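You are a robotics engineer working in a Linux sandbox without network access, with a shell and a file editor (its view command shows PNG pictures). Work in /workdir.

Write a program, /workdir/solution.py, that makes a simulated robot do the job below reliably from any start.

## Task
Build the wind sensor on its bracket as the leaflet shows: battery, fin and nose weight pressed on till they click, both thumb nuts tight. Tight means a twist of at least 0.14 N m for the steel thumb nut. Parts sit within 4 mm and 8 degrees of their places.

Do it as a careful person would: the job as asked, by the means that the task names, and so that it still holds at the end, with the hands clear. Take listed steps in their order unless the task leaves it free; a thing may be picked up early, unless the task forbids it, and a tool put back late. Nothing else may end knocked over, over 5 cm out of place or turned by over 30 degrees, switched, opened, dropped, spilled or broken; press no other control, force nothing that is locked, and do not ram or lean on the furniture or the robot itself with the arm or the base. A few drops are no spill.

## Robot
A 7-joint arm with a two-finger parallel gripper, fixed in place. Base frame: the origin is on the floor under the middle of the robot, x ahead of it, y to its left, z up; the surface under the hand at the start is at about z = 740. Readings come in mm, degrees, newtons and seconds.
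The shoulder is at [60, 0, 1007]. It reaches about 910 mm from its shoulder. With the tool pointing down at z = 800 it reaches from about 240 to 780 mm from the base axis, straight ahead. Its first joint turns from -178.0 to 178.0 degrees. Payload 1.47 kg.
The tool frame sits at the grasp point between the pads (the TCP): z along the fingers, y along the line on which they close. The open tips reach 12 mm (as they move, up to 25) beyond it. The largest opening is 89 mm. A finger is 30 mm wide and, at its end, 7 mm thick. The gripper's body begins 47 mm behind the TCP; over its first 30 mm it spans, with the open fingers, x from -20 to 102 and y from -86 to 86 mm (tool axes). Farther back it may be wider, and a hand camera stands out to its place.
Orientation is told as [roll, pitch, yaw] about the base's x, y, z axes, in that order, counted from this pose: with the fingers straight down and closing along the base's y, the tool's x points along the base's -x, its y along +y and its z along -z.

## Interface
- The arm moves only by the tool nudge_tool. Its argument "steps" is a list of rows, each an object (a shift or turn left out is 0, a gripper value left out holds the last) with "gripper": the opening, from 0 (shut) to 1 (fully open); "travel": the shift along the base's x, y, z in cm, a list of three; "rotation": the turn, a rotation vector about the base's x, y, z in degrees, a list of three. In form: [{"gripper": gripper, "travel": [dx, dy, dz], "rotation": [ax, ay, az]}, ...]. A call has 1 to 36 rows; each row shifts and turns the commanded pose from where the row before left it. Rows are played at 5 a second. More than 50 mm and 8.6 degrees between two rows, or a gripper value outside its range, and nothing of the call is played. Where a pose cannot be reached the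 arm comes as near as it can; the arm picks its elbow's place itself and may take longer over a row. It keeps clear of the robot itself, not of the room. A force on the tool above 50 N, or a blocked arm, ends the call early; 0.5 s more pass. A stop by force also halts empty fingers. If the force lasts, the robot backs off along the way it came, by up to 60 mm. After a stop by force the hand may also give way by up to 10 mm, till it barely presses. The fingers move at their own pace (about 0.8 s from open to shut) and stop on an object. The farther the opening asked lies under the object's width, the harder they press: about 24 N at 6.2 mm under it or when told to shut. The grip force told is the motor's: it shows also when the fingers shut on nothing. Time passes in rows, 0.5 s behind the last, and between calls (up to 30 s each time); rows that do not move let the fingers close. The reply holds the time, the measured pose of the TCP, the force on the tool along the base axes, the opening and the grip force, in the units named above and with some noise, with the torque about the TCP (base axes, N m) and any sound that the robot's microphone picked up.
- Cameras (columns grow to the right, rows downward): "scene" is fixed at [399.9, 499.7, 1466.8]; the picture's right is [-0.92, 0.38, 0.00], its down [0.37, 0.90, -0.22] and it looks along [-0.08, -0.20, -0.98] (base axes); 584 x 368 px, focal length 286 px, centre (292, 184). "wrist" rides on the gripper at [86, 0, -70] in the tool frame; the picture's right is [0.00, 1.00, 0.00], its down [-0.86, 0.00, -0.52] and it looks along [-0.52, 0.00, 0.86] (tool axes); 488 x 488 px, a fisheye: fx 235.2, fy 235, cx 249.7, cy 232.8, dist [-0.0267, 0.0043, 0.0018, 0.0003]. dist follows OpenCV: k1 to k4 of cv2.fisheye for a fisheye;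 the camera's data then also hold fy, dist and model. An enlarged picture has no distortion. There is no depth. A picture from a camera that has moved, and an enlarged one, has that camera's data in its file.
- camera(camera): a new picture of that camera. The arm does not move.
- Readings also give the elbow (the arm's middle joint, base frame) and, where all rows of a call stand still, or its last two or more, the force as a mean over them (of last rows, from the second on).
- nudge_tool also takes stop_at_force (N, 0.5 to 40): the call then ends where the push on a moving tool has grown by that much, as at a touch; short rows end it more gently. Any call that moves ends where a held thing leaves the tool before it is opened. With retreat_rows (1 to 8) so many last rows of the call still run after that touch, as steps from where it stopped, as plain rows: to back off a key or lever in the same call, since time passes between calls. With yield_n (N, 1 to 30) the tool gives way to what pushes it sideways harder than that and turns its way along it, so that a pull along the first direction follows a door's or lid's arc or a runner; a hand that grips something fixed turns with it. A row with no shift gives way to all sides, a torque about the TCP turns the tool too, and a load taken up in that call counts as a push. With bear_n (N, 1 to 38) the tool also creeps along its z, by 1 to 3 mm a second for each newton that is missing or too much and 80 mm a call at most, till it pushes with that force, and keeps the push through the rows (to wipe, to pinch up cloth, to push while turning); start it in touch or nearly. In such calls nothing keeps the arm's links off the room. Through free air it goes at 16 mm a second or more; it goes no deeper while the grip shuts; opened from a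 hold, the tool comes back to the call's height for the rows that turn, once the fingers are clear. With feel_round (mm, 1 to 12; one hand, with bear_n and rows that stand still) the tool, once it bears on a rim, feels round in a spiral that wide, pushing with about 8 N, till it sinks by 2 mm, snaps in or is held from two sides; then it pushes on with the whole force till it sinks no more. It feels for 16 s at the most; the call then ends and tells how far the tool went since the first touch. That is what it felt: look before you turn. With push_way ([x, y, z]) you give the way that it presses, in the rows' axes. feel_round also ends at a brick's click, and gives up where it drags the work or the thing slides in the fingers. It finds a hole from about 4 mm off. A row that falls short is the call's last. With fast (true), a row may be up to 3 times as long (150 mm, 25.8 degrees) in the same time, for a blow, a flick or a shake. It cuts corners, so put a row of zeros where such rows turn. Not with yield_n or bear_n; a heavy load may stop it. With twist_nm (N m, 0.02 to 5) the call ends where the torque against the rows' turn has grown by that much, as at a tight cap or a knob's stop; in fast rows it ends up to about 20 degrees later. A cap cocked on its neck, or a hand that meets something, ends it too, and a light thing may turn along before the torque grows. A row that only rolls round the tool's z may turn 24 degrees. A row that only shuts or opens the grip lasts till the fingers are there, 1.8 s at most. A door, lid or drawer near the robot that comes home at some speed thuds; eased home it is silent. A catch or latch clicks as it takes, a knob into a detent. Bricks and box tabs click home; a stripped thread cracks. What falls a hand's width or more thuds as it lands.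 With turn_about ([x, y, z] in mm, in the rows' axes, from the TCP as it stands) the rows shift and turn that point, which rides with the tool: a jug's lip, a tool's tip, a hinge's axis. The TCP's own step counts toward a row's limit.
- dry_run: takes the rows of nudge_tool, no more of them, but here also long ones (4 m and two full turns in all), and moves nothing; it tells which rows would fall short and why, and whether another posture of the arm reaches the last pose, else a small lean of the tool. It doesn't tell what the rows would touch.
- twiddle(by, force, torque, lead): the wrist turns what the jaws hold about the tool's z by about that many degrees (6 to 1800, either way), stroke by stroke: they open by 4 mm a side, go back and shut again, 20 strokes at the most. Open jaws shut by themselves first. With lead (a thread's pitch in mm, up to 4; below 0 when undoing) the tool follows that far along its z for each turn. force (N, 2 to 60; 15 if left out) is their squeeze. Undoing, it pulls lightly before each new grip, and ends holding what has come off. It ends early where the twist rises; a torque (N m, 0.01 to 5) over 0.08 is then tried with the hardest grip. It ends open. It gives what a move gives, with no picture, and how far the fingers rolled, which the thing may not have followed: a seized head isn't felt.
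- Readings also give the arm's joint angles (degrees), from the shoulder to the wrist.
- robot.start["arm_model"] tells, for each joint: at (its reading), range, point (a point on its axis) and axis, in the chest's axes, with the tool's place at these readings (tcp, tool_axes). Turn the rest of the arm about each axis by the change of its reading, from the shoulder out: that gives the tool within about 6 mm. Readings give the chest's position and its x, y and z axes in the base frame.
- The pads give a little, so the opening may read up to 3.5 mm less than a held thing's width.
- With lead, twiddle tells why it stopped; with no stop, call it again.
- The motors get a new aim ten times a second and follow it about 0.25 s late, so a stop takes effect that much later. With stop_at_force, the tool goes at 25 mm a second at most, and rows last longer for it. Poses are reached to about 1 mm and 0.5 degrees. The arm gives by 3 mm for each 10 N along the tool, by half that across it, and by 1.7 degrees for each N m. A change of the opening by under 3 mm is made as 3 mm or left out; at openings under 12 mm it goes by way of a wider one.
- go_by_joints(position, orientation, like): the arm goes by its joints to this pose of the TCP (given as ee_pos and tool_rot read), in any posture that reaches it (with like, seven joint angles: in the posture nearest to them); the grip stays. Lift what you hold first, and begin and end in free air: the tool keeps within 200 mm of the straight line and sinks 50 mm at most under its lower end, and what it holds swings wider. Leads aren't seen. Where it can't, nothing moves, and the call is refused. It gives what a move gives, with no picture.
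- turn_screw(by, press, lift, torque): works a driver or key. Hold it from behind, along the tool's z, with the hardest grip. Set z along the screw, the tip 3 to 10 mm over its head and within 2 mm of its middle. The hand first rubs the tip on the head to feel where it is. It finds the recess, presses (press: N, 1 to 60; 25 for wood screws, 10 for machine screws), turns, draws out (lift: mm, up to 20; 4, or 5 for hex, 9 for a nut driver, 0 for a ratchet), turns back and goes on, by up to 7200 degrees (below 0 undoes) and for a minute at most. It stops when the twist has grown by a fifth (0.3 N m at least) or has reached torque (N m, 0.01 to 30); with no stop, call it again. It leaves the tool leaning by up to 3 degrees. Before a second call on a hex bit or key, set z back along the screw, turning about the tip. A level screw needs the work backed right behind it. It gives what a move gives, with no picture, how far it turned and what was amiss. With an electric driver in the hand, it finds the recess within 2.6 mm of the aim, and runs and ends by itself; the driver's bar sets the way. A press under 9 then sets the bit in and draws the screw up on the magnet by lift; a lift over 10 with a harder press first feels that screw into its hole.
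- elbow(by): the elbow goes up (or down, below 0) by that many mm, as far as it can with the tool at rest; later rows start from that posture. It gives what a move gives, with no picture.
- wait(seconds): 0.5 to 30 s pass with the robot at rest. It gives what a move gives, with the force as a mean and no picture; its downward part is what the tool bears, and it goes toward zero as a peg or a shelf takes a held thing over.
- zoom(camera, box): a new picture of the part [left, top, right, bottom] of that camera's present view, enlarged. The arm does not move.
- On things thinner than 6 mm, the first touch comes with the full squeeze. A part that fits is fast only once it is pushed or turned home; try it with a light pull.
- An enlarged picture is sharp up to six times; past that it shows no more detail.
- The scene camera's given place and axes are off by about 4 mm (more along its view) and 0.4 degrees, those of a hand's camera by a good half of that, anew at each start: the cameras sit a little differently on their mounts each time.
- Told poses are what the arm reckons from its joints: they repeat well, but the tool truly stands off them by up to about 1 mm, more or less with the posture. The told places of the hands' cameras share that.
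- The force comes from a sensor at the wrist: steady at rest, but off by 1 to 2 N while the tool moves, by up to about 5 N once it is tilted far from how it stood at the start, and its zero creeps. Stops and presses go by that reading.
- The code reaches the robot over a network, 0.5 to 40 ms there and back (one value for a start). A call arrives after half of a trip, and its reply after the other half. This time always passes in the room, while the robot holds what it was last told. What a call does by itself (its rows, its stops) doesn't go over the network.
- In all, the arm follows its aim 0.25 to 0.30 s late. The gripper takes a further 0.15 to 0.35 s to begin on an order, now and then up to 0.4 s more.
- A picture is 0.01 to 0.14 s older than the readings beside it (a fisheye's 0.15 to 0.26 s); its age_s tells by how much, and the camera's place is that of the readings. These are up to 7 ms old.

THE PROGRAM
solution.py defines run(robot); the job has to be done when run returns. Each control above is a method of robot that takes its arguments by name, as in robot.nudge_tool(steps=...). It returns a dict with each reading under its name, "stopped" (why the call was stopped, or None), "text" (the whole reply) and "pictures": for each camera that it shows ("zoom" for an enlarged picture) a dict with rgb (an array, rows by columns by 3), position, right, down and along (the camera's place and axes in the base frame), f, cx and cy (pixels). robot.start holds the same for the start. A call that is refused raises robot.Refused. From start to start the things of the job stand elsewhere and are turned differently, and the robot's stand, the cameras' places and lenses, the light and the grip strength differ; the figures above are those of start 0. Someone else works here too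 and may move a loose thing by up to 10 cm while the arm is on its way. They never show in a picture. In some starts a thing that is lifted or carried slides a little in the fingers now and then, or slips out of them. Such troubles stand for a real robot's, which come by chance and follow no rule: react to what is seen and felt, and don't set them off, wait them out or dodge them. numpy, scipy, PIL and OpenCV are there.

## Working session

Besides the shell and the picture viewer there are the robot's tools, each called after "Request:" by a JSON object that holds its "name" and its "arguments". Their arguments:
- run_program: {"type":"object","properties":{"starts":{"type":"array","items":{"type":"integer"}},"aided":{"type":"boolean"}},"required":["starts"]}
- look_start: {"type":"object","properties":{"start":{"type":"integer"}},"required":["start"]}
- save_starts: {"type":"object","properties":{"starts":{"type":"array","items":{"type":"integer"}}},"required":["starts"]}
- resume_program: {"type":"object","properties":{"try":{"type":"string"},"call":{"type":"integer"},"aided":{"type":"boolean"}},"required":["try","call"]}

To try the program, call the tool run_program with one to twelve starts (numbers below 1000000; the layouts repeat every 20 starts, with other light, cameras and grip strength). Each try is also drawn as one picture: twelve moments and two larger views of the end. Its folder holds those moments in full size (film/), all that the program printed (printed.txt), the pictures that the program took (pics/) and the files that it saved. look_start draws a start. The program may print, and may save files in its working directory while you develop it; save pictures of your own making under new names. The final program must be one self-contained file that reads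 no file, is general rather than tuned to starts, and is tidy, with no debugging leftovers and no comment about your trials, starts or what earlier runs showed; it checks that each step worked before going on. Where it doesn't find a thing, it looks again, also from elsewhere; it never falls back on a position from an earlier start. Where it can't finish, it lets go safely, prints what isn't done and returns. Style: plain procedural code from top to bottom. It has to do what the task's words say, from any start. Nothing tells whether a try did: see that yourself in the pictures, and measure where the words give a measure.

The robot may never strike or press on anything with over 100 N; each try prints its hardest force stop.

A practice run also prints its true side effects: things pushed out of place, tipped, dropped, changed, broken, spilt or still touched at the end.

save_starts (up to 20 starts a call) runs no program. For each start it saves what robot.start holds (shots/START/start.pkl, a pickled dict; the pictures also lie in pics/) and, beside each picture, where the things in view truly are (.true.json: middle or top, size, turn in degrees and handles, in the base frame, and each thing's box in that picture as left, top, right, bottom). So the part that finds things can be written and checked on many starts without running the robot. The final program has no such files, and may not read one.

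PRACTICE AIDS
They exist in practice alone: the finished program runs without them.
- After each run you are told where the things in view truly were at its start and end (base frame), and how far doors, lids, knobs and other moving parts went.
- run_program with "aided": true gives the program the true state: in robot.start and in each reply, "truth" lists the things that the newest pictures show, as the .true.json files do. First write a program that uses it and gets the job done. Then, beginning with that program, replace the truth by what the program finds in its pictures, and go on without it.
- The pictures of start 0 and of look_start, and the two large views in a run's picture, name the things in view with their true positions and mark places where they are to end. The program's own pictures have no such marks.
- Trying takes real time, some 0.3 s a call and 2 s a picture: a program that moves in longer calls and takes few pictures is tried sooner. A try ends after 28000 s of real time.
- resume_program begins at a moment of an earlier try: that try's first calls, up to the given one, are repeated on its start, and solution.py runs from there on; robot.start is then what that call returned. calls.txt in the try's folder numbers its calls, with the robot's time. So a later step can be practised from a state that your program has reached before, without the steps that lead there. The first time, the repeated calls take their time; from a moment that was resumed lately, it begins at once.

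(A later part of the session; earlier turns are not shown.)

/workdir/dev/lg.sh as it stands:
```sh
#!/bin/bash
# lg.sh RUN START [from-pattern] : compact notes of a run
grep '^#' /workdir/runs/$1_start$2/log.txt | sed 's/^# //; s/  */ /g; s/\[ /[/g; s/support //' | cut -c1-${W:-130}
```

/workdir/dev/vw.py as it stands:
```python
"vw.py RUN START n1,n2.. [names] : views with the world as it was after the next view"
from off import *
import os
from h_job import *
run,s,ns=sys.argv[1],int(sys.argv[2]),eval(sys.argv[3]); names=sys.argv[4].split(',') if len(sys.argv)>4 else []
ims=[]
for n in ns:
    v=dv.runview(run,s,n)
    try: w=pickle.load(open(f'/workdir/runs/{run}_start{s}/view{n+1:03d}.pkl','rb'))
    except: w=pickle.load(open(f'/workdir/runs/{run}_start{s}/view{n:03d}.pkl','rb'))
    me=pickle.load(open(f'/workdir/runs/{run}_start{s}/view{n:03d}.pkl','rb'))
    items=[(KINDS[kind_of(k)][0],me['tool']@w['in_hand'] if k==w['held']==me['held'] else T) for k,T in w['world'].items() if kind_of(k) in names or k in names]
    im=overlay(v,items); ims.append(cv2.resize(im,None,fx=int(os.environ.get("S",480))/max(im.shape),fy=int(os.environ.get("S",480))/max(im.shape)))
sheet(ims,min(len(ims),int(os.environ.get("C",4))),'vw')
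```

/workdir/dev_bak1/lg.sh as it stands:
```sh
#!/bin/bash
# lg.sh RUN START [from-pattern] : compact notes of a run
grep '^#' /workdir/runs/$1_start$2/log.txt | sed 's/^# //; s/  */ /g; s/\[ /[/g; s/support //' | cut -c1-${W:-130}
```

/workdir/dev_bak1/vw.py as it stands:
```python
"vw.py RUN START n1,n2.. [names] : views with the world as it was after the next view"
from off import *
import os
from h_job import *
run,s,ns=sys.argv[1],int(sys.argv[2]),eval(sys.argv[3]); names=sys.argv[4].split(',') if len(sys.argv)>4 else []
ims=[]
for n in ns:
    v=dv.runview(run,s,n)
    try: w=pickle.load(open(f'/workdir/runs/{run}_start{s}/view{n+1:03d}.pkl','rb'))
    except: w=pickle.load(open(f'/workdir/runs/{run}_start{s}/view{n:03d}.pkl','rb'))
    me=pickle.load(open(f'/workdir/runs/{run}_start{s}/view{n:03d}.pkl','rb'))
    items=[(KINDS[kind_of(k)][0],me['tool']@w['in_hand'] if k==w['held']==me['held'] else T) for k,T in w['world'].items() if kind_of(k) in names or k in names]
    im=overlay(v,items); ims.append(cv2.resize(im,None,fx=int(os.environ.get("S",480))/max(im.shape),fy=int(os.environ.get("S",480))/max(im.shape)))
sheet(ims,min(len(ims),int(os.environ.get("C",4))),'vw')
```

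```bash
cd /workdir/dev; ./lg.sh 031 10 | head -70; echo; grep -n "camera\|go_by" ../runs/031_start10/log.txt | cut -c1-150 | head -40
```

```text
pick_out bracket 1 1 0.80 0.70 826 22 [671.28 277.55 740.61] [0. -0. 1.]
leaflet 0.4489527340056497
mount [1.56 0.37 1.31 -0. 0.06 -0.11] [671.41 275.83 740. ] -44.83704406206225 12
pick_out cup stand 16 1 0.92 0.70 383 46 [429.55 498.63 740.11] [0. 0. 1.]
pick_out fin 17 1 0.39 0.40 176 9 [939.75 46.73 757.05] [0. 0. 1.]
pick_out fin stand 18 1 0.69 0.91 126 36 [927.54 56.02 740.46] [0. 0. 1.]
pick_out vane 19 1 0.74 0.82 458 10 [772.86 -14.06 740.17] [0. 0. 1.]
pick_out hub 20 1 0.47 0.22 489 18 [422.39 316.42 739.95] [0. 0. 1.]
pick_out hub 21 1 0.41 0.31 472 18 [248.57 500.22 740.13] [0. 0. 1.]
pick_out cup 22 1 0.74 0.95 398 9 [681.22 402.08 745.35] [0.2 -0.98 0. ]
pick_out cup 23 1 0.70 0.91 364 12 [585.33 470.13 746.34] [0.19 -0.98 0. ]
pick_out cup 24 1 0.67 0.91 365 28 [321.98 410.62 745.38] [0.2 -0.98 -0. ]
pick_out battery 25 1 0.79 0.97 156 18 [425.39 318.77 740.14] [0. 0. 1.]
pick_out nose 26 1 0.76 0.87 78 1 [749.93 128.34 739.91] [0. 0. 1.]
pick_out nut 27 1 0.76 0.86 124 1 [530.4 195.92 740.2 ] [0. 0. 1.]
pick_out bearing 28 1 0.73 0.84 162 1 [566.04 267.86 740.02] [0. 0. 1.]
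pick_out bearing 29 1 0.69 0.99 188 1 [555.92 407.17 740.15] [0. 0. 1.]
pick_out fin 31 1 0.60 0.44 183 10 [981.62 43.54 757. ] [0. 0. 1.]
pick_out fin 32 1 0.60 0.30 167 6 [967.24 54.99 756.98] [0. 0. 1.]
pick_out hub 34 1 0.83 0.78 506 18 [236.06 514.88 740.74] [0. 0. 1.]
pick_out fin 39 1 0.60 0.43 156 11 [955.81 57.64 756.83] [0. 0. 1.]
TROUBLE not to be seen: nut 2, fin
pick_out fin 65 1 0.60 0.43 186 10 [981.76 43.69 757. ] [0. 0. 1.]
pick_out fin 66 1 0.59 0.25 167 6 [966.53 54.97 757.02] [0. 0. 1.]
pick_out fin 72 1 0.58 0.43 157 10 [956.62 57.96 756.74] [0. 0. 1.]
TROUBLE not to be seen: nut 2, fin
pick_out fin 98 1 0.61 0.42 183 10 [983.56 43.95 757. ] [0. 0. 1.]
pick_out fin 99 1 0.59 0.28 166 6 [965.94 54.86 756.89] [0. 0. 1.]
pick_out fin 105 1 0.59 0.43 156 10 [956.11 57.53 756.68] [0. 0. 1.]
TROUBLE not to be seen: nut 2, fin
pick_out fin 131 1 0.60 0.43 185 10 [981.2 43.51 757. ] [0. 0. 1.]
pick_out fin 132 1 0.60 0.26 167 6 [966.33 54.97 756.93] [0. 0. 1.]
pick_out fin 138 1 0.58 0.42 159 10 [957.16 57.8 756.77] [0. 0. 1.]
TROUBLE not to be seen: nut 2, fin
pick_out fin 164 1 0.61 0.47 171 10 [982.14 43.84 757. ] [0. 0. 1.]
pick_out fin 165 1 0.61 0.28 161 6 [968.78 55.32 756.94] [0. 0. 1.]
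pick_out fin 171 1 0.58 0.42 157 10 [956.47 57.87 756.73] [0. 0. 1.]
TROUBLE not to be seen: nut 2, fin
pick_out fin 197 1 0.60 0.45 189 10 [977.02 42.06 757. ] [0. 0. 1.]
pick_out fin 198 1 0.59 0.28 167 6 [969.07 55.15 756.84] [0. 0. 1.]
pick_out fin 204 1 0.59 0.44 156 10 [955.73 57.22 756.76] [0. 0. 1.]
TROUBLE not to be seen: nut 2, fin
pick_out fin 230 1 0.58 0.37 164 10 [963.34 54.19 756.87] [0. 0. 1.]
pick_out fin 236 1 0.59 0.40 200 10 [971.65 46.11 757. ] [0. 0. 1.]
pick_out fin 237 1 0.59 0.30 212 6 [983.57 51.84 757. ] [0. 0. 1.]
pick_out fin 238 1 0.59 0.30 212 6 [983.56 51.82 757. ] [0. 0. 1.]
TROUBLE not to be seen: nut 2, fin
pick_out fin 264 1 0.59 0.44 169 10 [985.43 44.56 757. ] [0. 0. 1.]
pick_out fin 265 1 0.58 0.38 166 6 [989.42 45.82 757. ] [0. 0. 1.]
pick_out fin 266 1 0.58 0.40 167 6 [989.41 45.82 757. ] [0. 0. 1.]
pick_out fin 272 1 0.60 0.41 159 10 [956.87 57.68 756.88] [0. 0. 1.]
TROUBLE not to be seen: nut 2, fin

1:1 go_by_joints {'position': [524.93, 154.99, 1090.01], 'orientation': [-0.0, 15.0, -161.57], 'like': [18.41, -9.87, 0.0, 111.98, 0.01, 62.88, -0.04]
3:3 camera {'camera': 'wrist'} t None real 5 None None None None None None None {'taken': ''} 
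4:4 zoom {'camera': 'wrist', 'box': [128, 13, 298, 182]} t None real 13 1 {} 
8:7 camera {'camera': 'wrist'} t None real 17 None None None None None None None {'taken': ''} 
10:8 go_by_joints {'position': [671.68, 277.74, 953.23], 'orientation': [-0.0, -0.01, -155.58], 'like': [24.4, 45.34, 0.0, 53.43, 0.0, 81.23, -0.03]} 
12:10 zoom {'camera': 'wrist', 'box': [216, 155, 282, 221]} t None real 24 3 {} 
13:11 zoom {'camera': 'wrist', 'box': [124, 203, 180, 259]} t None real 24 4 {} 
14:12 zoom {'camera': 'wrist', 'box': [344, 131, 410, 196]} t None real 25 5 {} 
15:13 go_by_joints {'position': [671.62, 277.09, 953.23], 'orientation': [-0.0, -0.03, 124.42], 'like': [24.36, 45.19, 0.0, 53.67, 0.0, 81.13, 79.93]}
17:15 zoom {'camera': 'wrist', 'box': [219, 155, 279, 215]} t None real 29 6 {} 
18:16 zoom {'camera': 'wrist', 'box': [238, 257, 294, 313]} t None real 31 7 {} 
19:17 zoom {'camera': 'wrist', 'box': [185, 33, 257, 106]} t None real 32 8 {} 
20:18 go_by_joints {'position': [671.06, 277.91, 953.23], 'orientation': [0.01, -0.01, -75.58], 'like': [24.44, 45.19, 0.0, 53.67, 0.0, 81.13, -79.99]
22:20 zoom {'camera': 'wrist', 'box': [216, 152, 281, 217]} t None real 37 9 {} 
23:21 zoom {'camera': 'wrist', 'box': [156, 64, 212, 120]} t None real 39 10 {} 
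24:22 zoom {'camera': 'wrist', 'box': [273, 268, 331, 327]} t None real 40 11 {} 
25:23 go_by_joints {'position': [670.97, 277.04, 953.23], 'orientation': [0.01, -0.03, 44.42], 'like': [24.39, 45.0, 0.0, 54.0, 0.0, 81.0, 159.95]} t 
27:25 zoom {'camera': 'wrist', 'box': [220, 157, 280, 218]} t None real 46 12 {} 
28:26 zoom {'camera': 'wrist', 'box': [332, 165, 388, 221]} t None real 47 13 {} 
29:27 zoom {'camera': 'wrist', 'box': [95, 180, 156, 241]} t None real 48 14 {} 
31:28 go_by_joints {'position': [506.73, 201.55, 1090.01], 'orientation': [-0.0, 15.0, -155.73], 'like': [24.26, -9.87, 0.0, 111.98, 0.01, 62.88, -0.0
33:30 camera {'camera': 'wrist'} t None real 54 None None None None None None None {'taken': ''} 
34:31 zoom {'camera': 'wrist', 'box': [67, 135, 154, 222]} t None real 61 16 {} 
36:32 zoom {'camera': 'wrist', 'box': [370, 28, 426, 84]} t None real 63 17 {} 
38:33 zoom {'camera': 'wrist', 'box': [359, 38, 415, 94]} t None real 66 18 {} 
40:34 zoom {'camera': 'wrist', 'box': [350, 109, 420, 180]} t None real 70 19 {} 
42:35 zoom {'camera': 'wrist', 'box': [145, 192, 201, 248]} t None real 72 20 {} 
44:36 zoom {'camera': 'wrist', 'box': [67, 227, 123, 283]} t None real 74 21 {} 
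46:37 zoom {'camera': 'wrist', 'box': [172, 60, 228, 116]} t None real 80 22 {} 
48:38 zoom {'camera': 'wrist', 'box': [100, 87, 156, 143]} t None real 84 23 {} 
50:39 zoom {'camera': 'wrist', 'box': [86, 214, 142, 270]} t None real 86 24 {} 
52:40 zoom {'camera': 'wrist', 'box': [146, 189, 202, 245]} t None real 88 25 {} 
54:41 zoom {'camera': 'wrist', 'box': [308, 78, 364, 134]} t None real 90 26 {} 
56:42 zoom {'camera': 'wrist', 'box': [230, 163, 286, 219]} t None real 91 27 {} 
58:43 zoom {'camera': 'wrist', 'box': [201, 129, 257, 185]} t None real 92 28 {} 
60:44 zoom {'camera': 'wrist', 'box': [130, 107, 186, 163]} t None real 93 29 {} 
62:45 go_by_joints {'position': [545.6, -65.79, 1090.01], 'orientation': [-0.0, 15.0, 172.27], 'like': [-7.74, -9.87, 0.0, 111.98, 0.01, 62.88, -0.04]
64:47 camera {'camera': 'wrist'} t None real 97 None None None None None None None {'taken': ''} 
65:48 zoom {'camera': 'wrist', 'box': [134, 10, 190, 66]} t None real 100 31 {} 
67:49 zoom {'camera': 'wrist', 'box': [132, 10, 188, 66]} t None real 102 32 {} 
```

```bash
cd /workdir/dev; ./lg.sh 031 3 | head -70; cat off.py; cat dv.py
```

```text
pick_out bracket 1 1 0.82 0.73 849 21 [639.55 310.78 739.83] [0. -0. 1.]
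leaflet 0.6071122263758073
mount [-1.2 2.3 0.81 -0. -0.13 -0.08] [636.35 311.53 740. ] -44.94284093286847 12
pick_out cup stand 16 1 0.92 0.72 383 46 [394.37 535.75 739.69] [0. 0. 1.]
pick_out fin 17 1 0.88 0.91 188 8 [818.39 81.51 756.81] [0. 0. 1.]
pick_out fin stand 18 1 0.70 0.66 121 19 [818.6 81.59 740.13] [0. 0. 1.]
pick_out vane 19 1 0.77 0.74 461 12 [688. 2.08 739.59] [0. 0. 1.]
pick_out hub 20 1 0.80 0.77 461 18 [516.65 244.4 739.71] [0. 0. 1.]
pick_out cup 21 1 0.69 0.87 362 22 [536.64 499.16 746.69] [0.19 -0.98 -0. ]
pick_out cup 22 1 0.64 0.86 360 25 [481.9 329.08 745.84] [0.19 -0.98 0.01]
pick_out battery 23 1 0.82 0.88 156 18 [304.73 375.17 740.11] [0. 0. 1.]
pick_out nose 24 1 0.71 0.96 78 1 [526.67 378.34 739.99] [0. 0. 1.]
pick_out nut 25 1 0.74 0.92 137 1 [635.09 167.77 740.21] [0. 0. 1.]
pick_out nut 26 1 0.64 0.83 134 1 [716.38 279.93 740.13] [0. 0. 1.]
pick_out bearing 27 1 0.68 0.91 188 1 [369.89 345.77 740.08] [0. 0. 1.]
pick_out bearing 28 1 0.66 0.96 189 1 [580.17 448.83 740.02] [0. 0. 1.]
pick_out cup 31 1 0.62 0.94 383 41 [259.25 640.43 746.05] [0.2 -0.98 -0. ]
checkpoint 0 50
aside nut 2 7.983433191086359 2.0 [0. 0. 0.] [551.58 100.33 741. ] 0.0
measure nut 2 32 [0.22 0.08 0.15 0. 0. -0. ] 0.98 137
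measure nut 2 33 [0.53 -0.5 0.22 -0.49 -0.54 0.54] 1.00 123
measure nut 2 34 [0. -0.02 -0.1 -0.07 -0.1 -0. ] 1.00 123
measure nut 2 35 [0.12 -0.25 0.45 0. 0. -0. ] 1.00 136
aside nose 3.8751266686588064 2.0 [-12.99 7.5 0. ] [235.31 464.93 741. ] 0.0
measure nose 36 [0. 0. 0. 0. 0. 0.] 0.00 0
TROUBLE the nose is no longer where it was
pick_out nose 38 1 0.70 0.96 61 1 [526.65 378.23 739.97] [0. 0. 1.]
pick_out nose 38 2 0.62 0.67 100 36 [516.86 380.45 749.99] [0. 1. 0.]
pick_out nose 38 3 0.71 0.80 89 36 [526.22 377.71 762.11] [0. 0.22 -0.97]
aside nose 3.8504746037433883 2.0 [-12.99 7.5 0. ] [235.31 464.93 741. ] 0.0
measure nose 39 [0. 0. 0. 0. 0. 0.] 0.00 0
TROUBLE the nose is no longer where it was
pick_out nose 41 1 0.69 0.75 61 1 [527.72 379.25 740.04] [0. 0. 1.]
pick_out nose 41 2 0.62 0.64 97 36 [522.05 370.65 749.99] [0. 1. 0.]
pick_out nose 41 3 0.71 0.84 89 36 [525.93 377.9 762.1 ] [0. 0.22 -0.97]
aside nose 3.289188424017544 2.0 [-12.99 7.5 0. ] [235.31 475.54 756. ] 89.99999999999999
measure nose 42 [0.4 0.57 0.16 -0. -0.03 0.12] 0.79 89
measure nose 43 [-0.7 -4.1 6.99 -9.73 0.29 -0.2 ] 0.90 66
measure nose 44 [-0.04 -0.13 0.16 -0.16 0.56 -0.02] 0.88 67
measure nose 45 [-2.78 -0.34 -2.36 0. -2.69 -0. ] 0.67 101
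aside nose 6.603297724250215 5.0 [0. 0. 0.] [228.58 468.26 746. ] 0.0
measure nose 46 [0.21 0.16 0.19 0. -1.02 -0. ] 0.75 77
measure nose 47 [-0.74 -0.36 13.71 -13.63 0.84 -0.23] 1.00 37
TROUBLE no free way for the hand
measure nose 48 [0.01 0. 0.32 -0.24 -0.02 0.01] 1.00 37
TROUBLE no free way for the hand
measure nose 49 [-0.02 -0.02 0.21 -0.1 -0.05 -0.01] 1.00 37
TROUBLE no free way for the hand
measure nose 50 [0.01 0.05 0.59 -0.6 0.01 0.01] 1.00 37
TROUBLE no free way for the hand
measure nose 51 [-0.01 -0.04 0.32 -0.16 -0.02 -0.01] 1.00 37
TROUBLE no free way for the hand
measure nose 52 [0. -0.02 0.16 -0.07 -0. 0. ] 1.00 37
TROUBLE no free way for the hand
"offline world from a checkpoint or from the truth"
import sys; sys.path.insert(0,'/workdir/dev')
from e_hand import *
import e_hand,d_arm,pickle,glob,time
np.set_printoptions(suppress=True,precision=2,linewidth=170)
def load(run,tag):
    a,w,_,more=pickle.load(open(glob.glob(f'/workdir/runs/{run}*/state_{tag}.pkl')[0],'rb'))
    learn_arm(SimpleNamespace(start=pickle.load(open('/workdir/shots/0/start.pkl','rb')))); vars(arm).update(a); world.update(w)
    for n,i in world.items(): i.model=globals()[n.rstrip(' 123').upper().replace(' ','_')]
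import dv
from dv import sheet,overlay
def sweep(s):
    f=glob.glob(f'/workdir/runs/02[67]_start{s}/sweep.pkl')[0]; out=[]
    for r in pickle.load(open(f,'rb')):
        arm.pose=r['tool']; arm.opening=r['opening']; arm.mount=np.eye(4); v=hand_view(r['pic']); v.truth=r['truth']; v.az=r['az']; out.append(v)
    return out
def truths(s):
    out=[]
    import lay
    for t in lay.truth(s)+[t for v in sweep(s) for t in v.truth]:
        if not any(o['name']==t['name'] and norm(np.array(o['centre'])-t['centre'])<5 for o in out): out.append(t)
    return out
def truth_world(s):
    "world of a layout from the truth"
    g={**globals()}; exec(open('/workdir/dev/dbg.py').read(),g); world.clear()
    learn_arm(SimpleNamespace(start=pickle.load(open(f'/workdir/shots/{s}/start.pkl','rb'))))
    B=pickle.load(open('/workdir/dev/br.pkl','rb'))[s]; y=round(yaw_of(B)/45)*45; y=-90 if y==90 else y
    p={4:(523.7,-180.7),18:None}.get(s,B[:2,3])
    if p is None: p=B[:2,3]+[0,0]
    world['bracket']=SimpleNamespace(model=BRACKET,pose=upright((*p,740),y))
    world['leaflet']=SimpleNamespace(model=LEAFLET,pose={10:upright((671.5,275.9,740),-45)@upright((114,253,0),6),7:upright((601,206,740),-45)@upright((79,315,0),5)}.get(s,pickle.load(open('/workdir/dev/leaf.pkl','rb'))[s]))
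    for t in truths(s):
        k,m,T=g['from_truth'](t)
        if k in('cup','bearing','nut'): k+=' %d'%(1+sum(n[:-2]==k for n in world))
        world[k]=SimpleNamespace(model=m,pose=T)
    world['fin stand']=SimpleNamespace(model=FIN_STAND,pose=world['fin'].pose@shift(z=-17))
import sys; sys.path.insert(0,'/workdir/dev')
from d_arm import *
import tri,glob,pickle
np.set_printoptions(suppress=True,precision=2,linewidth=170)
def views(run,mount=np.eye(4)):
    out={}
    for f in sorted(glob.glob(f'/workdir/runs/{run}*/pics/*zoom.json')):
        n=int(f.split('/')[-1][:3]); out[n]=make_view(tri.load(run,n)); out[n].n=n; out[n].pose=out[n].told@mount
    return out
def overlay(view,items,gamma=.7,up=1,others=()):
    im=(255*(view.rgb/255)**gamma).astype(np.uint8); im=cv2.resize(im,None,fx=up,fy=up,interpolation=cv2.INTER_CUBIC)
    for m,T in items:
        e=visible_edges(m,T,view,others)
        for u in project(view,apply(T,e[:,:3])): cv2.circle(im,tuple((((u+.5)*up-.5)*16).astype(int)),14,(0,255,0),-1,cv2.LINE_AA,4)
    cv2.putText(im,str(getattr(view,'n','')),(3,14),0,.5,(255,0,255))
    return im
def ortho(view,T,xr,yr,s,gamma=.6,grid=5):
    X,Y=np.meshgrid(np.arange(*xr,1/s),np.arange(yr[1],yr[0],-1/s))
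    im=sample(view.rgb,project(view,apply(T,np.stack([X,Y,0*X],-1))))
    im=(255*(im/255)**gamma).astype(np.uint8); g=im.copy()
    for x in range(int(np.ceil(xr[0]/grid))*grid,int(xr[1])+1,grid):
        u=int(round((x-xr[0])*s)); cv2.line(g,(u,0),(u,9999),(0,255,0) if x==0 else (255,255,0))
        if x%(2*grid)==0: cv2.putText(im,str(x),(u+1,10),0,.35,(255,0,255)); cv2.putText(g,str(x),(u+1,10),0,.35,(255,0,255))
    for y in range(int(np.ceil(yr[0]/grid))*grid,int(yr[1])+1,grid):
        u=int(round((yr[1]-y)*s)); cv2.line(g,(0,u),(9999,u),(0,255,0) if y==0 else (255,255,0))
        if y%(2*grid)==0: cv2.putText(im,str(y),(0,u-1),0,.35,(255,0,255)); cv2.putText(g,str(y),(0,u-1),0,.35,(255,0,255))
    return cv2.addWeighted(im,.7,g,.3,0)
def sheet(ims,cols,name):
    h=max(i.shape[0] for i in ims); w=max(i.shape[1] for i in ims)
    W=np.zeros((h*(-(-len(ims)//cols)),w*cols,3),np.uint8)
    for k,i in enumerate(ims): W[k//cols*h:k//cols*h+i.shape[0],k%cols*w:k%cols*w+i.shape[1]]=i
    cv2.imwrite(f'/workdir/pics/{name}.png',W[...,::-1])
def per_edge(model,T,vs,width=.8):
    "offset (dx,dy,dz,grow) per edge curve"
    for k,e in enumerate(model.edges+model.rounds):
        rnd=k>=len(model.edges)
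        m1=thing(model.solids,[] if rnd else [e],[e] if rnd else [])
        ms=[m for m in (edge_matches(m1,T,v,width*1.5) for v in vs) if m]
        if not ms: print(k,'unseen'); continue
        c=e.centre if rnd else e[:,:3].mean(0); ext=np.ones(3)*e.radius if rnd else np.maximum(abs(e[:,:3]-c).max(0),1e-3)
        P=[m.points.copy() for m in ms]
        def errors(u):
            o=[]
            for m,p in zip(ms,P):
                m.points=p+u[:3]+(p-c)/ext*u[3:]*(ext>.1)*(e.round_in if rnd else 1); o.append(edge_errors(m,T))
            return np.vstack(o)
        st=np.vstack([m.strength for m in ms]); v=np.zeros(6)
        for w in (width,.5,.3): v=settle(errors,st,np.ones(6),v,w)
        er=errors(v); sup=((abs(er)<.3)*(st>.1)).max(1).mean()
        print(k,'round' if rnd else 'edge','c',c,'half',ext,'shift',v[:3],'grow',v[3:],'n',len(st),'sup %.2f'%sup)
def bundle(model,T,groups,spread,free_xy=True,widths=(1.,.6,.4,.3),names=None):
    "joint per-group pose and per-edge shift/grow"
    items=model.edges+model.rounds; ne=len(items); G=len(groups)
    v=np.zeros(6*G+6*ne); sp=np.r_[np.tile(spread,G),np.zeros(6*ne)]
    info=[]
    for k,e in enumerate(items):
        rnd=k>=len(model.edges)
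        c=e.centre if rnd else (e[:,:3].max(0)+e[:,:3].min(0))/2; ext=e.round_in*e.radius if rnd else abs(e[:,:3]-c).max(0)
        circ=rnd or (abs(ext[0]-ext[1])<.1*ext[0] and norm(e[:,:2]-c[:2]).std()<.05*ext[0])
        info.append((c,ext,circ,rnd))
        s=sp[6*G+6*k:6*G+6*k+6]
        s[:2]=.5*free_xy; s[2]=0 if rnd else .7; s[3:]=(ext>.1)*.7
        if circ: s[4:]=0
    def de(k,p,u):
        c,ext,circ,rnd=info[k]; g=u[3:]*1 if not circ else np.ones(3)*u[3]
        return p+u[:3]+(p-c)/np.maximum(ext,1e-3)*g*(ext>.1)
    for w in widths:
        M=[]
        for g,vs in enumerate(groups):
            Tg=nudged(T,v[6*g:6*g+6])
            for view in vs:
                eye=apply(inverse(Tg),view.pose[:3,3]); ed=[];ids=[];raw=[]
                for k,e in enumerate(items):
                    e=visible_edges(thing(model.solids,[] if info[k][3] else [e],[e] if info[k][3] else []),Tg,view)
                    raw.append(e[:,:3].copy()); e[:,:3]=de(k,e[:,:3],v[6*G+6*k:][:6]); ed.append(e); ids.append(np.full(len(e),k))
                ed=np.vstack(ed)
                if len(ed)<4: continue
                import c_fit; old=c_fit.visible_edges; c_fit.visible_edges=lambda *a:ed
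                m=edge_matches(model,Tg,view,1.5*w); c_fit.visible_edges=old
                m.raw=np.vstack(raw); m.ids=np.concatenate(ids); m.g=g; M.append(m)
        C=np.array([i[0] for i in info]); E=np.array([i[1] for i in info]); circ=np.array([i[2] for i in info])
        def errors(u):
            U=u[6*G:].reshape(-1,6); Gr=np.where(circ[:,None],U[:,3:4],U[:,3:])*(E>.1)/np.maximum(E,1e-3); Ts=[nudged(T,u[6*g:6*g+6]) for g in range(G)]; o=[]
            for m in M:
                m.points=m.raw+U[m.ids,:3]+(m.raw-C[m.ids])*Gr[m.ids]; o.append(edge_errors(m,Ts[m.g]))
            return np.vstack(o)
        st=np.vstack([m.strength for m in M]); v=settle(errors,st,sp,v,w)
    er=errors(v); ids=np.concatenate([m.ids for m in M]); sup=((abs(er)<.25)*(st>.1)).max(1)
    for g in range(G): print('group',groups[g][0].n,v[6*g:6*g+6])
    for k in range(ne):
        c,ext,circ,rnd=info[k]; u=v[6*G+6*k:][:6]
        if rnd: print(k,'round',items[k].lo[2],items[k].hi[2],'c',c+u[:3],'r %.2f'%(items[k].radius+u[3]),end=' ')
        elif circ: print(k,'circle c',c+u[:3],'r %.2f'%(norm(items[k][:,:2]-c[:2]).mean()+u[3]),'d',u[[0,1,2,3]],end=' ')
        else: print(k,'edge lo',c+u[:3]-ext-u[3:],'hi',c+u[:3]+ext+u[3:],'d',u,end=' ')
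        print('n',(ids==k).sum(),'sup %.2f'%(sup[ids==k].mean() if (ids==k).any() else 0))
    return [nudged(T,v[6*g:6*g+6]) for g in range(G)]

def runview(run,start,n,mount=None):
    d=glob.glob(f'/workdir/runs/{run}_start{start}')[0]; v=pickle.load(open(d+'/view%03d.pkl'%n,'rb'))
    arm.pose=v['tool']; arm.opening=v['opening']; arm.mount=v['mount'] if mount is None else mount
    w=hand_view({**v['pic'],'rgb':cv2.imdecode(v['pic']['rgb'],1)}); w.n=n; w.rec=v; return w
```

```bash
cd /workdir/dev; S=400 C=4 python3 vw.py 031 10 '[15,17,30,31,32,38,39,18]' 'fin stand'; cp ../pics/vw.png ../pics/a.png;  S=400 C=4 python3 vw.py 031 3 '[36,37,38,39,41,42,43,45,46,47]' 'nose'; cp ../pics/vw.png ../pics/b.png
```

```text
(no output)
```

View /workdir/pics/a.png

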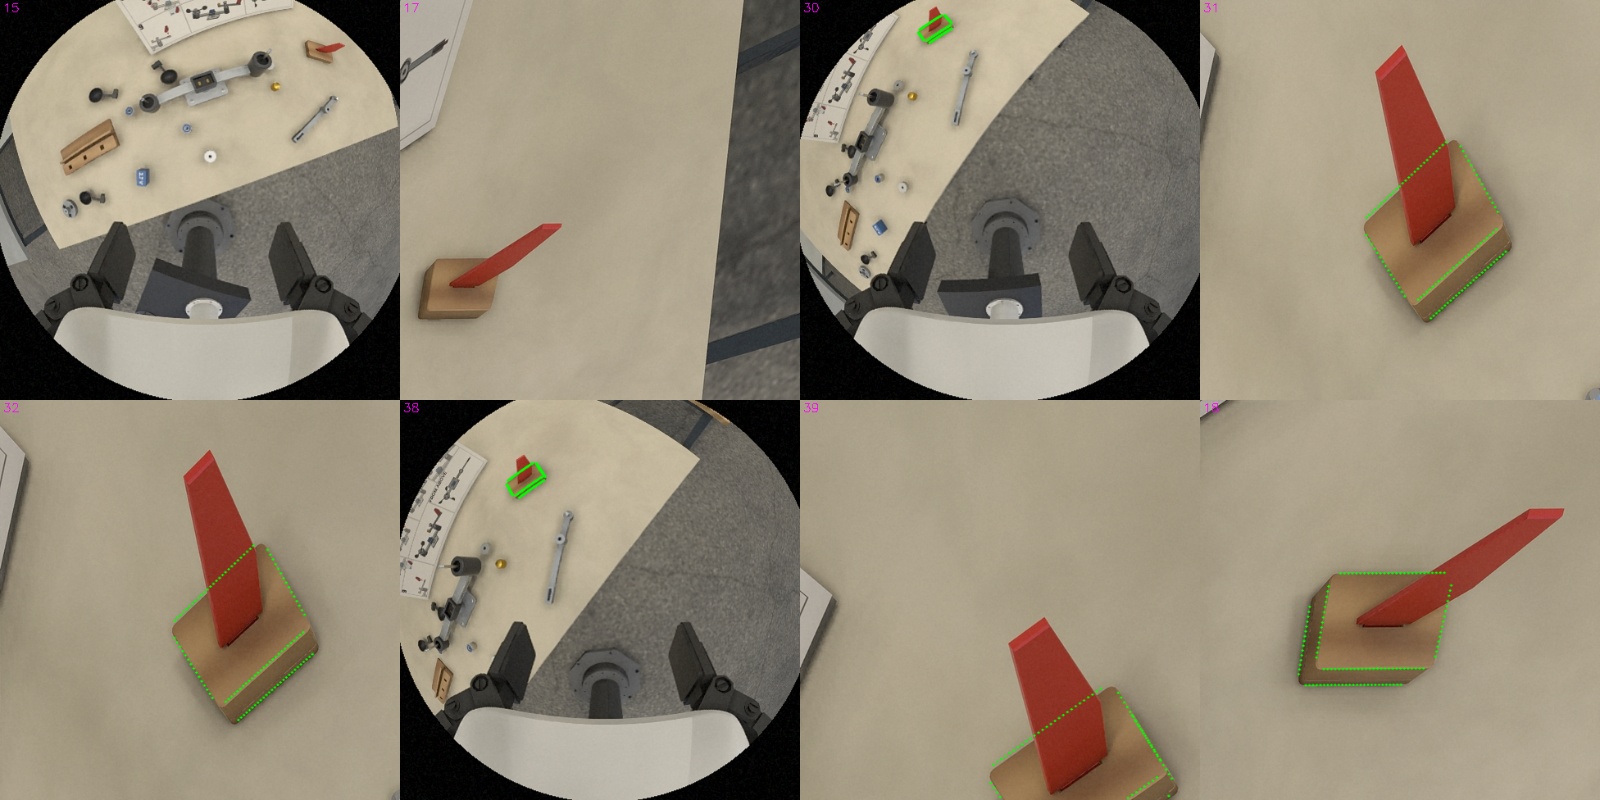

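View /workdir/pics/b.png

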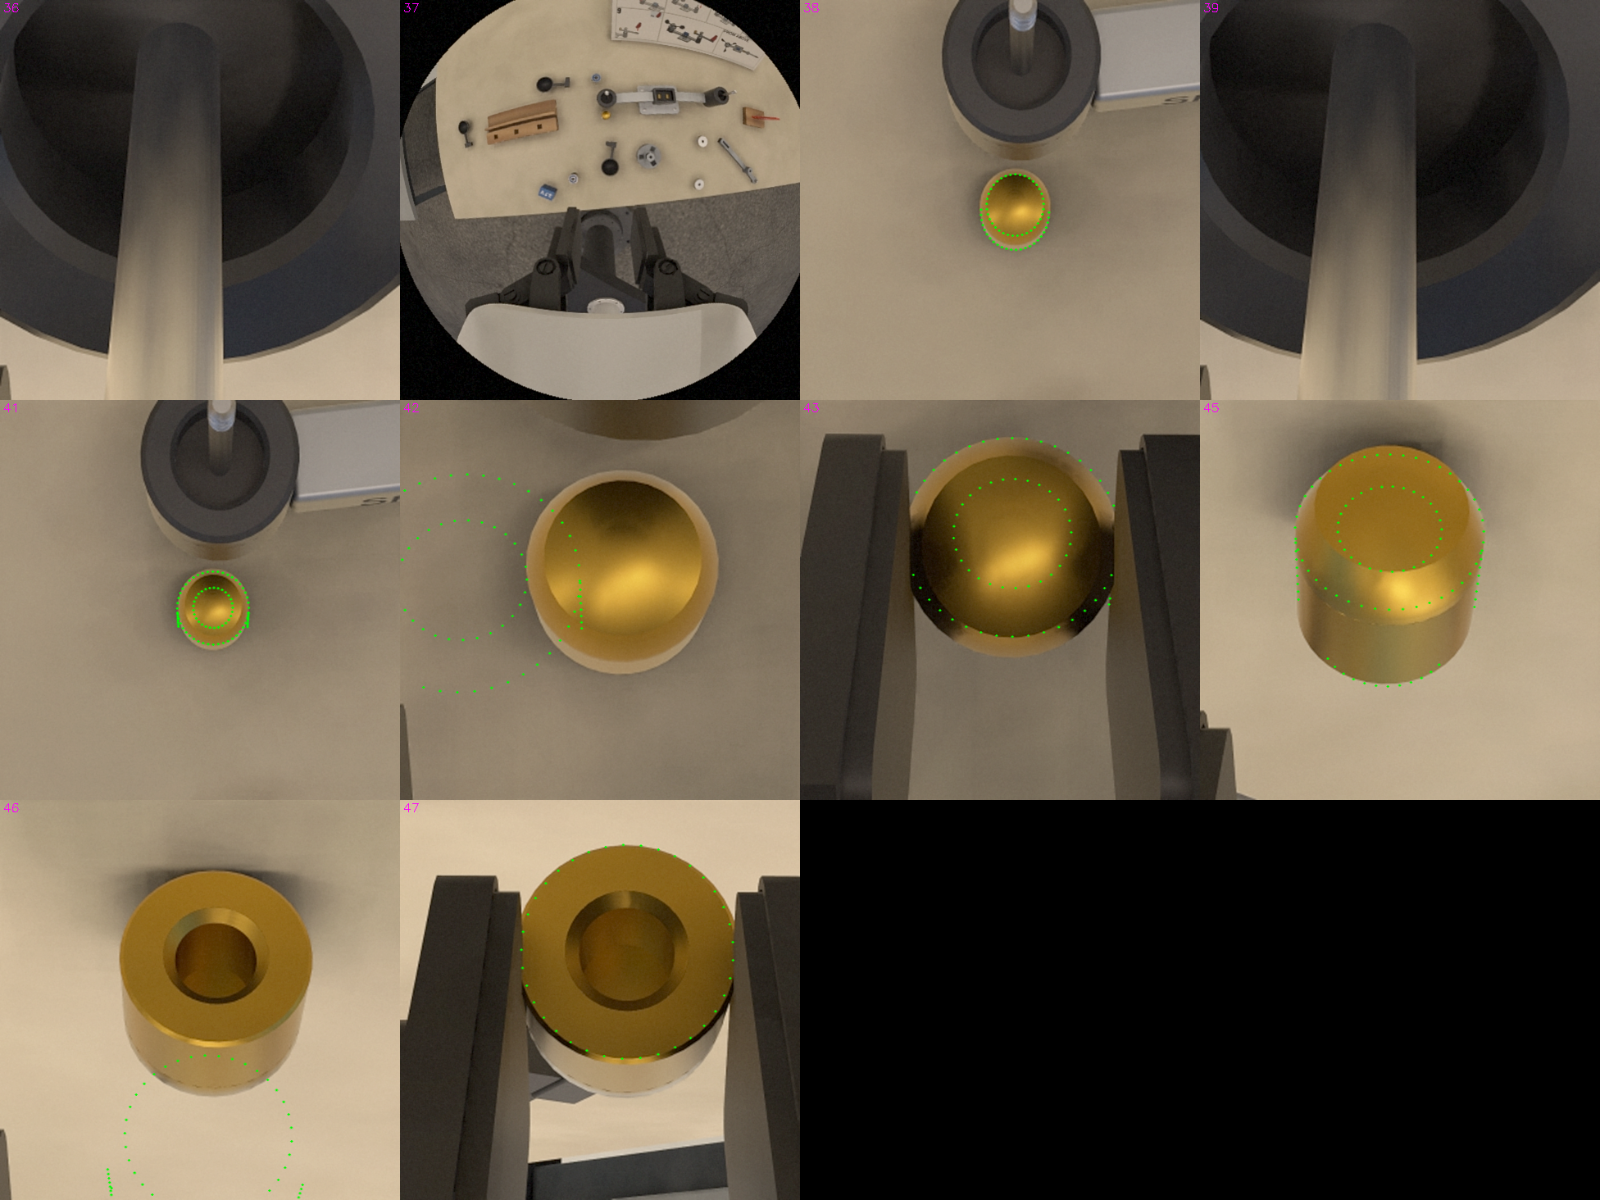

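```bash
cd /workdir/dev; ./lg.sh 031 4 | grep -v pick_out | tail -150
```

```text
sits bearing 2 [-0.18 0.23 0.19] 0.5908159248800401
checkpoint 3 161
plan hub 0.14692657502249407 0.0 0 [0. 0. 0.]
measure hub 60 [-0.27 -0.37 -0.11 0. 0. -0.01] 0.96 464
measure hub 61 [-0.02 0.1 -0.21 -0.01 0.01 0. ] 0.97 306
measure hub 62 [-0.03 -0.11 0.04 -0.25 0.01 0.01] 0.96 306
measure bracket 63 [0.06 1.12 -0.07 0. 0. -0. ] 0.96 122
measure hub 64 [-0.01 0.01 0.01 0.04 0.03 -0.03] 0.95 306
felt [-0.54 -0.56 0.59 -0.13 0.1 -0.16] [-0.9 0.1 3.6]
measure hub 65 [-0.51 -0.7 0.84 -0.1 0.04 0.26] 0.93 442
sits hub [-0.35 0.79 0.84] 0.10453627776373256
checkpoint 4 187
plan cup 1 0.8979995726578213 0.0 0 [0. 0. 0.]
measure cup 1 66 [0.44 0.6 0.15 0.41 0.24 -0.15] 0.96 369
measure cup 1 67 [-0.14 -0.71 0.03 -0.3 0.12 0.06] 0.98 360
measure cup 1 68 [0.08 0.1 -0.06 -0.2 -0.06 -0.12] 0.97 362
measure hub 69 [0.93 -0.04 -0.83 0.64 -0.1 -0.27] 0.82 433
measure cup 1 70 [0.05 0.09 0.02 0.02 0.01 -0.04] 0.98 362
felt [-0.16 0.03 7.91 -0.22 0.14 -0.14] [-0.1 -0.3 1.5]
borne [0.06 0.23 7.72 -0.12 0.34 -0.24] [-0.7 0.1 3.1]
borne [0.26 0.34 3.99 0.28 0.14 -0.23] [-0.1 -0.1 0. ]
borne [0.36 0.52 -1.3 0.48 0.83 -0.24] [-1.6 0.4 4.8]
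measure hub 71 [0.37 -0.79 0.24 0.38 0.32 -1.05] 0.87 530
measure cup 1 72 [0.24 1.32 -0.51 -1.75 3.48 0.84] 0.97 292
sits cup 1 [0.24 1.32 -0.51] 3.8942784509172608
checkpoint 5 217
plan cup 3 1.5743030568783258 0.0 -75 [0. 0. 0.]
swing hub -75 cup 1 3.8238100387684737
measure hub 73 [-1.22 1.21 0.35 0.44 0.71 -1.61] 0.81 558
measure hub 74 [-0.73 0.21 0.3 -0.84 -0.3 0.98] 0.81 555
measure cup 3 75 [-0.1 -0.13 -1. 0.59 0.35 -0.34] 0.98 381
measure cup 3 76 [-0.45 -0.54 0.01 -1.08 0.62 0.3 ] 0.97 361
measure cup 3 77 [0.01 -0.1 -0.08 -0.22 -0.01 -0.05] 0.95 361
measure hub 78 [-0.05 0.19 -1.24 -0.19 -0.03 0.01] 0.96 24
measure cup 3 79 [0.02 0. 0.06 0.01 0.05 -0.03] 0.96 361
felt [-0.36 0.68 -0.95 0.06 0.28 -0.28] [-0.1 -0.3 1.8]
measure hub 80 [-0.03 0.18 0.19 -0.63 -0.95 -0.21] 0.80 472
measure cup 3 81 [-0.62 0.79 -0.03 -1.33 2.72 0.7 ] 0.99 325
sits cup 3 [-0.62 0.79 -0.03] 3.027694857847514
checkpoint 6 260
plan cup 2 1.9114489571322688 0.0 -150 [0. 0. 0.]
swing hub -150 cup 3 3.847420428605237
measure hub 82 [0. -0.3 0.68 -0.14 0.47 -0.81] 0.83 660
measure hub 83 [-0.15 -0.24 0.06 0.33 -0.04 3.21] 0.86 651
measure cup 2 84 [0.58 -0.29 -0.07 -0.08 0.37 -1. ] 0.97 370
measure cup 2 85 [-0.17 -0.42 0.07 1.24 -0.61 0.1 ] 0.96 353
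measure cup 2 86 [0.13 -0.04 -0.05 -0.15 -0.05 -0.09] 0.98 355
measure hub 87 [-0.63 -0.16 -0.52 -0.66 -0.42 -0.55] 0.70 586
measure cup 2 88 [0.02 0.04 0.07 -0.02 0.05 -0.02] 0.99 355
felt [-0.15 0.11 7.55 -0. -0.03 0. ] [0.2 -0.1 0.6]
borne [-0.1 -0.03 5.16 -0. -0.13 0. ] [0.1 -0.1 0.1]
borne [-0.22 0.08 1.46 -0. -0.13 0. ] [0. -0.1 0.1]
borne [-0.47 0.24 -1.21 0.19 0.37 -0.1 ] [-0.8 -0.1 3. ]
measure hub 89 [1.22 0.73 -0.07 2.31 -0.26 -0.85] 0.65 588
measure cup 2 90 [-0.04 -0.25 0.07 -1.46 1.24 1.56] 0.98 327
sits cup 2 [-0.04 -0.25 0.07] 1.9125337254631765
checkpoint 7 305
measure hub 91 [-0.96 0.57 0.37 0.04 1.76 -0.82] 0.79 647
swing hub -13.682938838790434 cup 2 3.24360856617714
measure hub 92 [-0.03 -0.34 0.33 -1.45 -1.03 1.4 ] 0.80 662
measure hub 93 [0.2 0.39 0.14 0.08 -0.11 0.56] 0.84 669
plan vane 0.205708750232977 0.0 0 [0. 0. 0.]
measure vane 94 [0.09 -1.65 -0.57 0. 0. 0.09] 0.69 438
measure vane 95 [0.06 -0.41 0.68 -0.07 -0.08 -0.01] 0.79 448
measure vane 97 [-0.03 -0.02 0.16 0.27 0.24 -0. ] 0.81 448
measure bracket 99 [-0.1 -0.91 -0.05 0. 0. -0. ] 0.99 128
measure vane 100 [0.04 0.02 0.07 0.12 0.1 0.01] 0.77 448
felt [0.04 0.31 35.1 0.05 0.01 0.09] [0.1 0. -0.1]
borne [0.13 0.01 23.9 0.05 0.01 0.09] [0.2 0. -0.1]
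borne [0.43 0.01 13.5 0.05 0.01 0.09] [-0.1 0.1 -0.1]
borne [0.53 0.01 2.1 0.05 0.01 0.09] [0.1 0. -0.1]
borne [0.43 0.22 0.1 0.22 -0.13 0.09] [0.3 0. 3. ]
measure vane 102 [-0.74 -0.3 0.16 0.21 2.52 0.66] 0.71 413
sits vane [-0.74 -0.3 0.16] 2.5333568923664367
checkpoint 8 356
plan nut 1 1.1013069954177328 0.0 0 [0. 0. 0.]
measure nut 1 103 [-0.88 0.09 0.31 0. 0. -0. ] 1.00 136
measure nut 1 104 [-0.05 -0.98 -0.01 -0.13 0.41 -0.09] 0.97 123
measure nut 1 105 [0.04 -0.05 0.02 -0.13 -0.01 0. ] 1.00 123
measure bracket 106 [0.1 0.92 0.03 0. 0. -0. ] 1.00 25
measure nut 1 107 [0.1 0.04 0.06 0.2 -0.19 0.01] 1.00 122
felt [0.12 -0.16 6.25 0.05 0.02 -0.05] [0.7 0.3 0.2]
twiddle None 1090.0 130.79999999999995 [-0.03, -0.09, 0.0]
twiddle None 900.0 127.70000000000005 [-0.01, -0.06, 0.0]
twiddle the twist at the wrist rose to the torque asked for 133.0 127.20000000000005 [0.0, -0.07, 0.0]
measure nut 1 108 [-0.29 -0.09 0.66 -0.15 -0.26 -0. ] 1.00 136
sits nut 1 [0.29 -0.06 0.66] 0.302792637027501
checkpoint 9 385
plan nut 2 0.1960153461769772 0.0 0 [0. 0. 0.]
measure nut 2 109 [-0.71 0.46 0.44 0. 0. -0. ] 0.99 137
measure nut 2 110 [0.05 0.14 -0.01 0.75 -0.32 -0. ] 0.99 132
measure nut 2 111 [0.06 -0.09 0.04 -0.08 0.09 0. ] 1.00 132
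measure bracket 112 [-0. -1.04 0.15 0. 0. -0. ] 0.97 162
measure nut 2 113 [0.02 -0.01 -0.01 -0.02 -0.06 0. ] 0.99 132
felt [0.14 -0.38 6.28 -0.26 0.21 -0.06] [-0.8 0.6 -0.4]
twiddle None 990.0 164.39999999999998 [0.04, -0.06, -0.01]
twiddle None 930.0 161.10000000000002 [0.05, -0.07, -0.01]
twiddle the twist at the wrist rose to the torque asked for 239.0 160.60000000000002 [0.09, -0.07, 0.0]
measure nut 2 114 [0.14 0.03 0.32 0.17 0.26 -0. ] 0.99 136
sits nut 2 [0.11 0.1 0.32] 0.3112302525821663
checkpoint 10 413
plan nose 1.8598329507271778 1.6 0 [0. 0. 0.]
measure nose 115 [-2.07 0.33 -0.04 0. 0. 0. ] 1.00 77
measure nose 116 [0.03 0.48 0.21 0.25 -0.15 -0.01] 0.99 58
measure nose 117 [0.04 0.07 -0.15 0.05 -0.06 -0.01] 0.98 59
measure vane 119 [0.09 0.66 0.34 1.59 -0.1 -0.03] 0.84 410
measure nose 120 [-0.02 -0.03 -0.02 -0.09 0.05 0. ] 0.98 59
felt [0.24 0.34 3.61 -0.12 0.25 -0.11] [-0.1 0.1 0. ]
measure vane 122 [1.16 -0.09 -0.41 -0.1 -2.41 -3.8 ] 0.79 460
measure nose 123 [-0.13 0.41 -1.49 -2.12 1.36 0. ] 1.00 53
sits nose [-0.41 -0.13 -1.49] 2.5180280346656265
checkpoint 11 444
plan fin 1.1334773788949264 0.0 0 [0. 0. 0.]
measure fin 124 [1.59 -2.83 -0.01 0. 0. 2.76] 1.00 109
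measure fin 125 [-0.42 0.09 0.37 0.05 1.69 0.46] 0.96 89
measure fin 126 [0.16 0.08 0.11 0.02 0.62 -0.16] 1.00 80
measure vane 128 [-0.21 0.56 0.59 1.3 -2.11 -0.19] 0.89 146
measure fin 129 [0.3 0.08 0.16 0.04 -0.11 -0.03] 0.99 80
felt [-0.72 -0.14 3.26 0.06 0.15 -0.25] [-0.1 0.6 0.3]
measure vane 131 [-2.49 -1.65 0.64 -1.93 2.33 0.89] 0.94 483
measure fin 132 [0.79 -0.27 0.2 -0.33 -0.13 -0.44] 1.00 149
sits fin [0.79 -0.27 0.2 ] 0.35515303042264945
TROUBLE the fin doesn't seem to sit right
measure vane 134 [1.71 0.33 -1.02 1.07 0.39 -0.81] 0.88 337
measure vane 137 [-0.31 0.77 -0.03 1.25 -0.15 -0.21] 0.67 363
review fin 135 [-1.33 0.63 2.13 -3.57 -0.55 0.1 ] 0.9270848
sits fin [-1.33 0.63 2.13] 3.6163062183704864
measure fin 139 [0.4 0.03 -0.26 0.52 0.47 0.97] 0.99 153
measure fin 140 [-0.12 0.08 0.39 0.1 0.49 0.16] 1.00 106
measure fin 141 [-16.96 0.07 12.03 -0.06 26.29 -0.12] 1.00 80
measure vane 143 [0.56 0.91 0.54 2.06 -1.6 0.04] 0.78 222
measure fin 144 [0.14 -0.03 0.11 -0.03 0.15 -0.04] 0.95 80
felt [-0.65 0.38 10.11 -0.07 0.19 -0.14] [-0.1 0.1 1.8]
borne [-0.57 0.71 9.68 0.02 0.19 -0.2 ] [-0.3 0.4 3.7]
borne [-0.54 1.05 9.14 0.19 0.09 -0.1 ] [0. 0.9 5.8]
measure fin 145 [0.07 0.03 0.03 0.08 -0.17 0.03] 0.99 80
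measure vane 147 [-1.25 -1.51 0.15 0. -0.01 7.82] 0.15 51
TROUBLE the vane isn't seen where it should be
measure fin 148 [0.36 -0.08 0.07 -0.06 0.05 0.04] 1.00 80
TROUBLE there is no way to set the fin down
measure fin 149 [0.44 -0.08 -0.06 -0.06 -0.23 0.07] 1.00 80
TROUBLE there is no way to set the fin down
measure fin 150 [0.46 -0.13 -0.04 -0.08 -0.19 0.02] 0.99 82
TROUBLE there is no way to set the fin down
measure fin 151 [0.57 0.04 -0.17 0.02 -0.51 -0.01] 1.00 82
TROUBLE there is no way to set the fin down
measure fin 152 [0.44 0. -0.11 -0.01 -0.36 -0.01] 0.98 82
TROUBLE there is no way to set the fin down
measure fin 153 [0.4 0.04 -0.12 0.02 -0.35 -0.04] 0.99 82
TROUBLE there is no way to set the fin down
```

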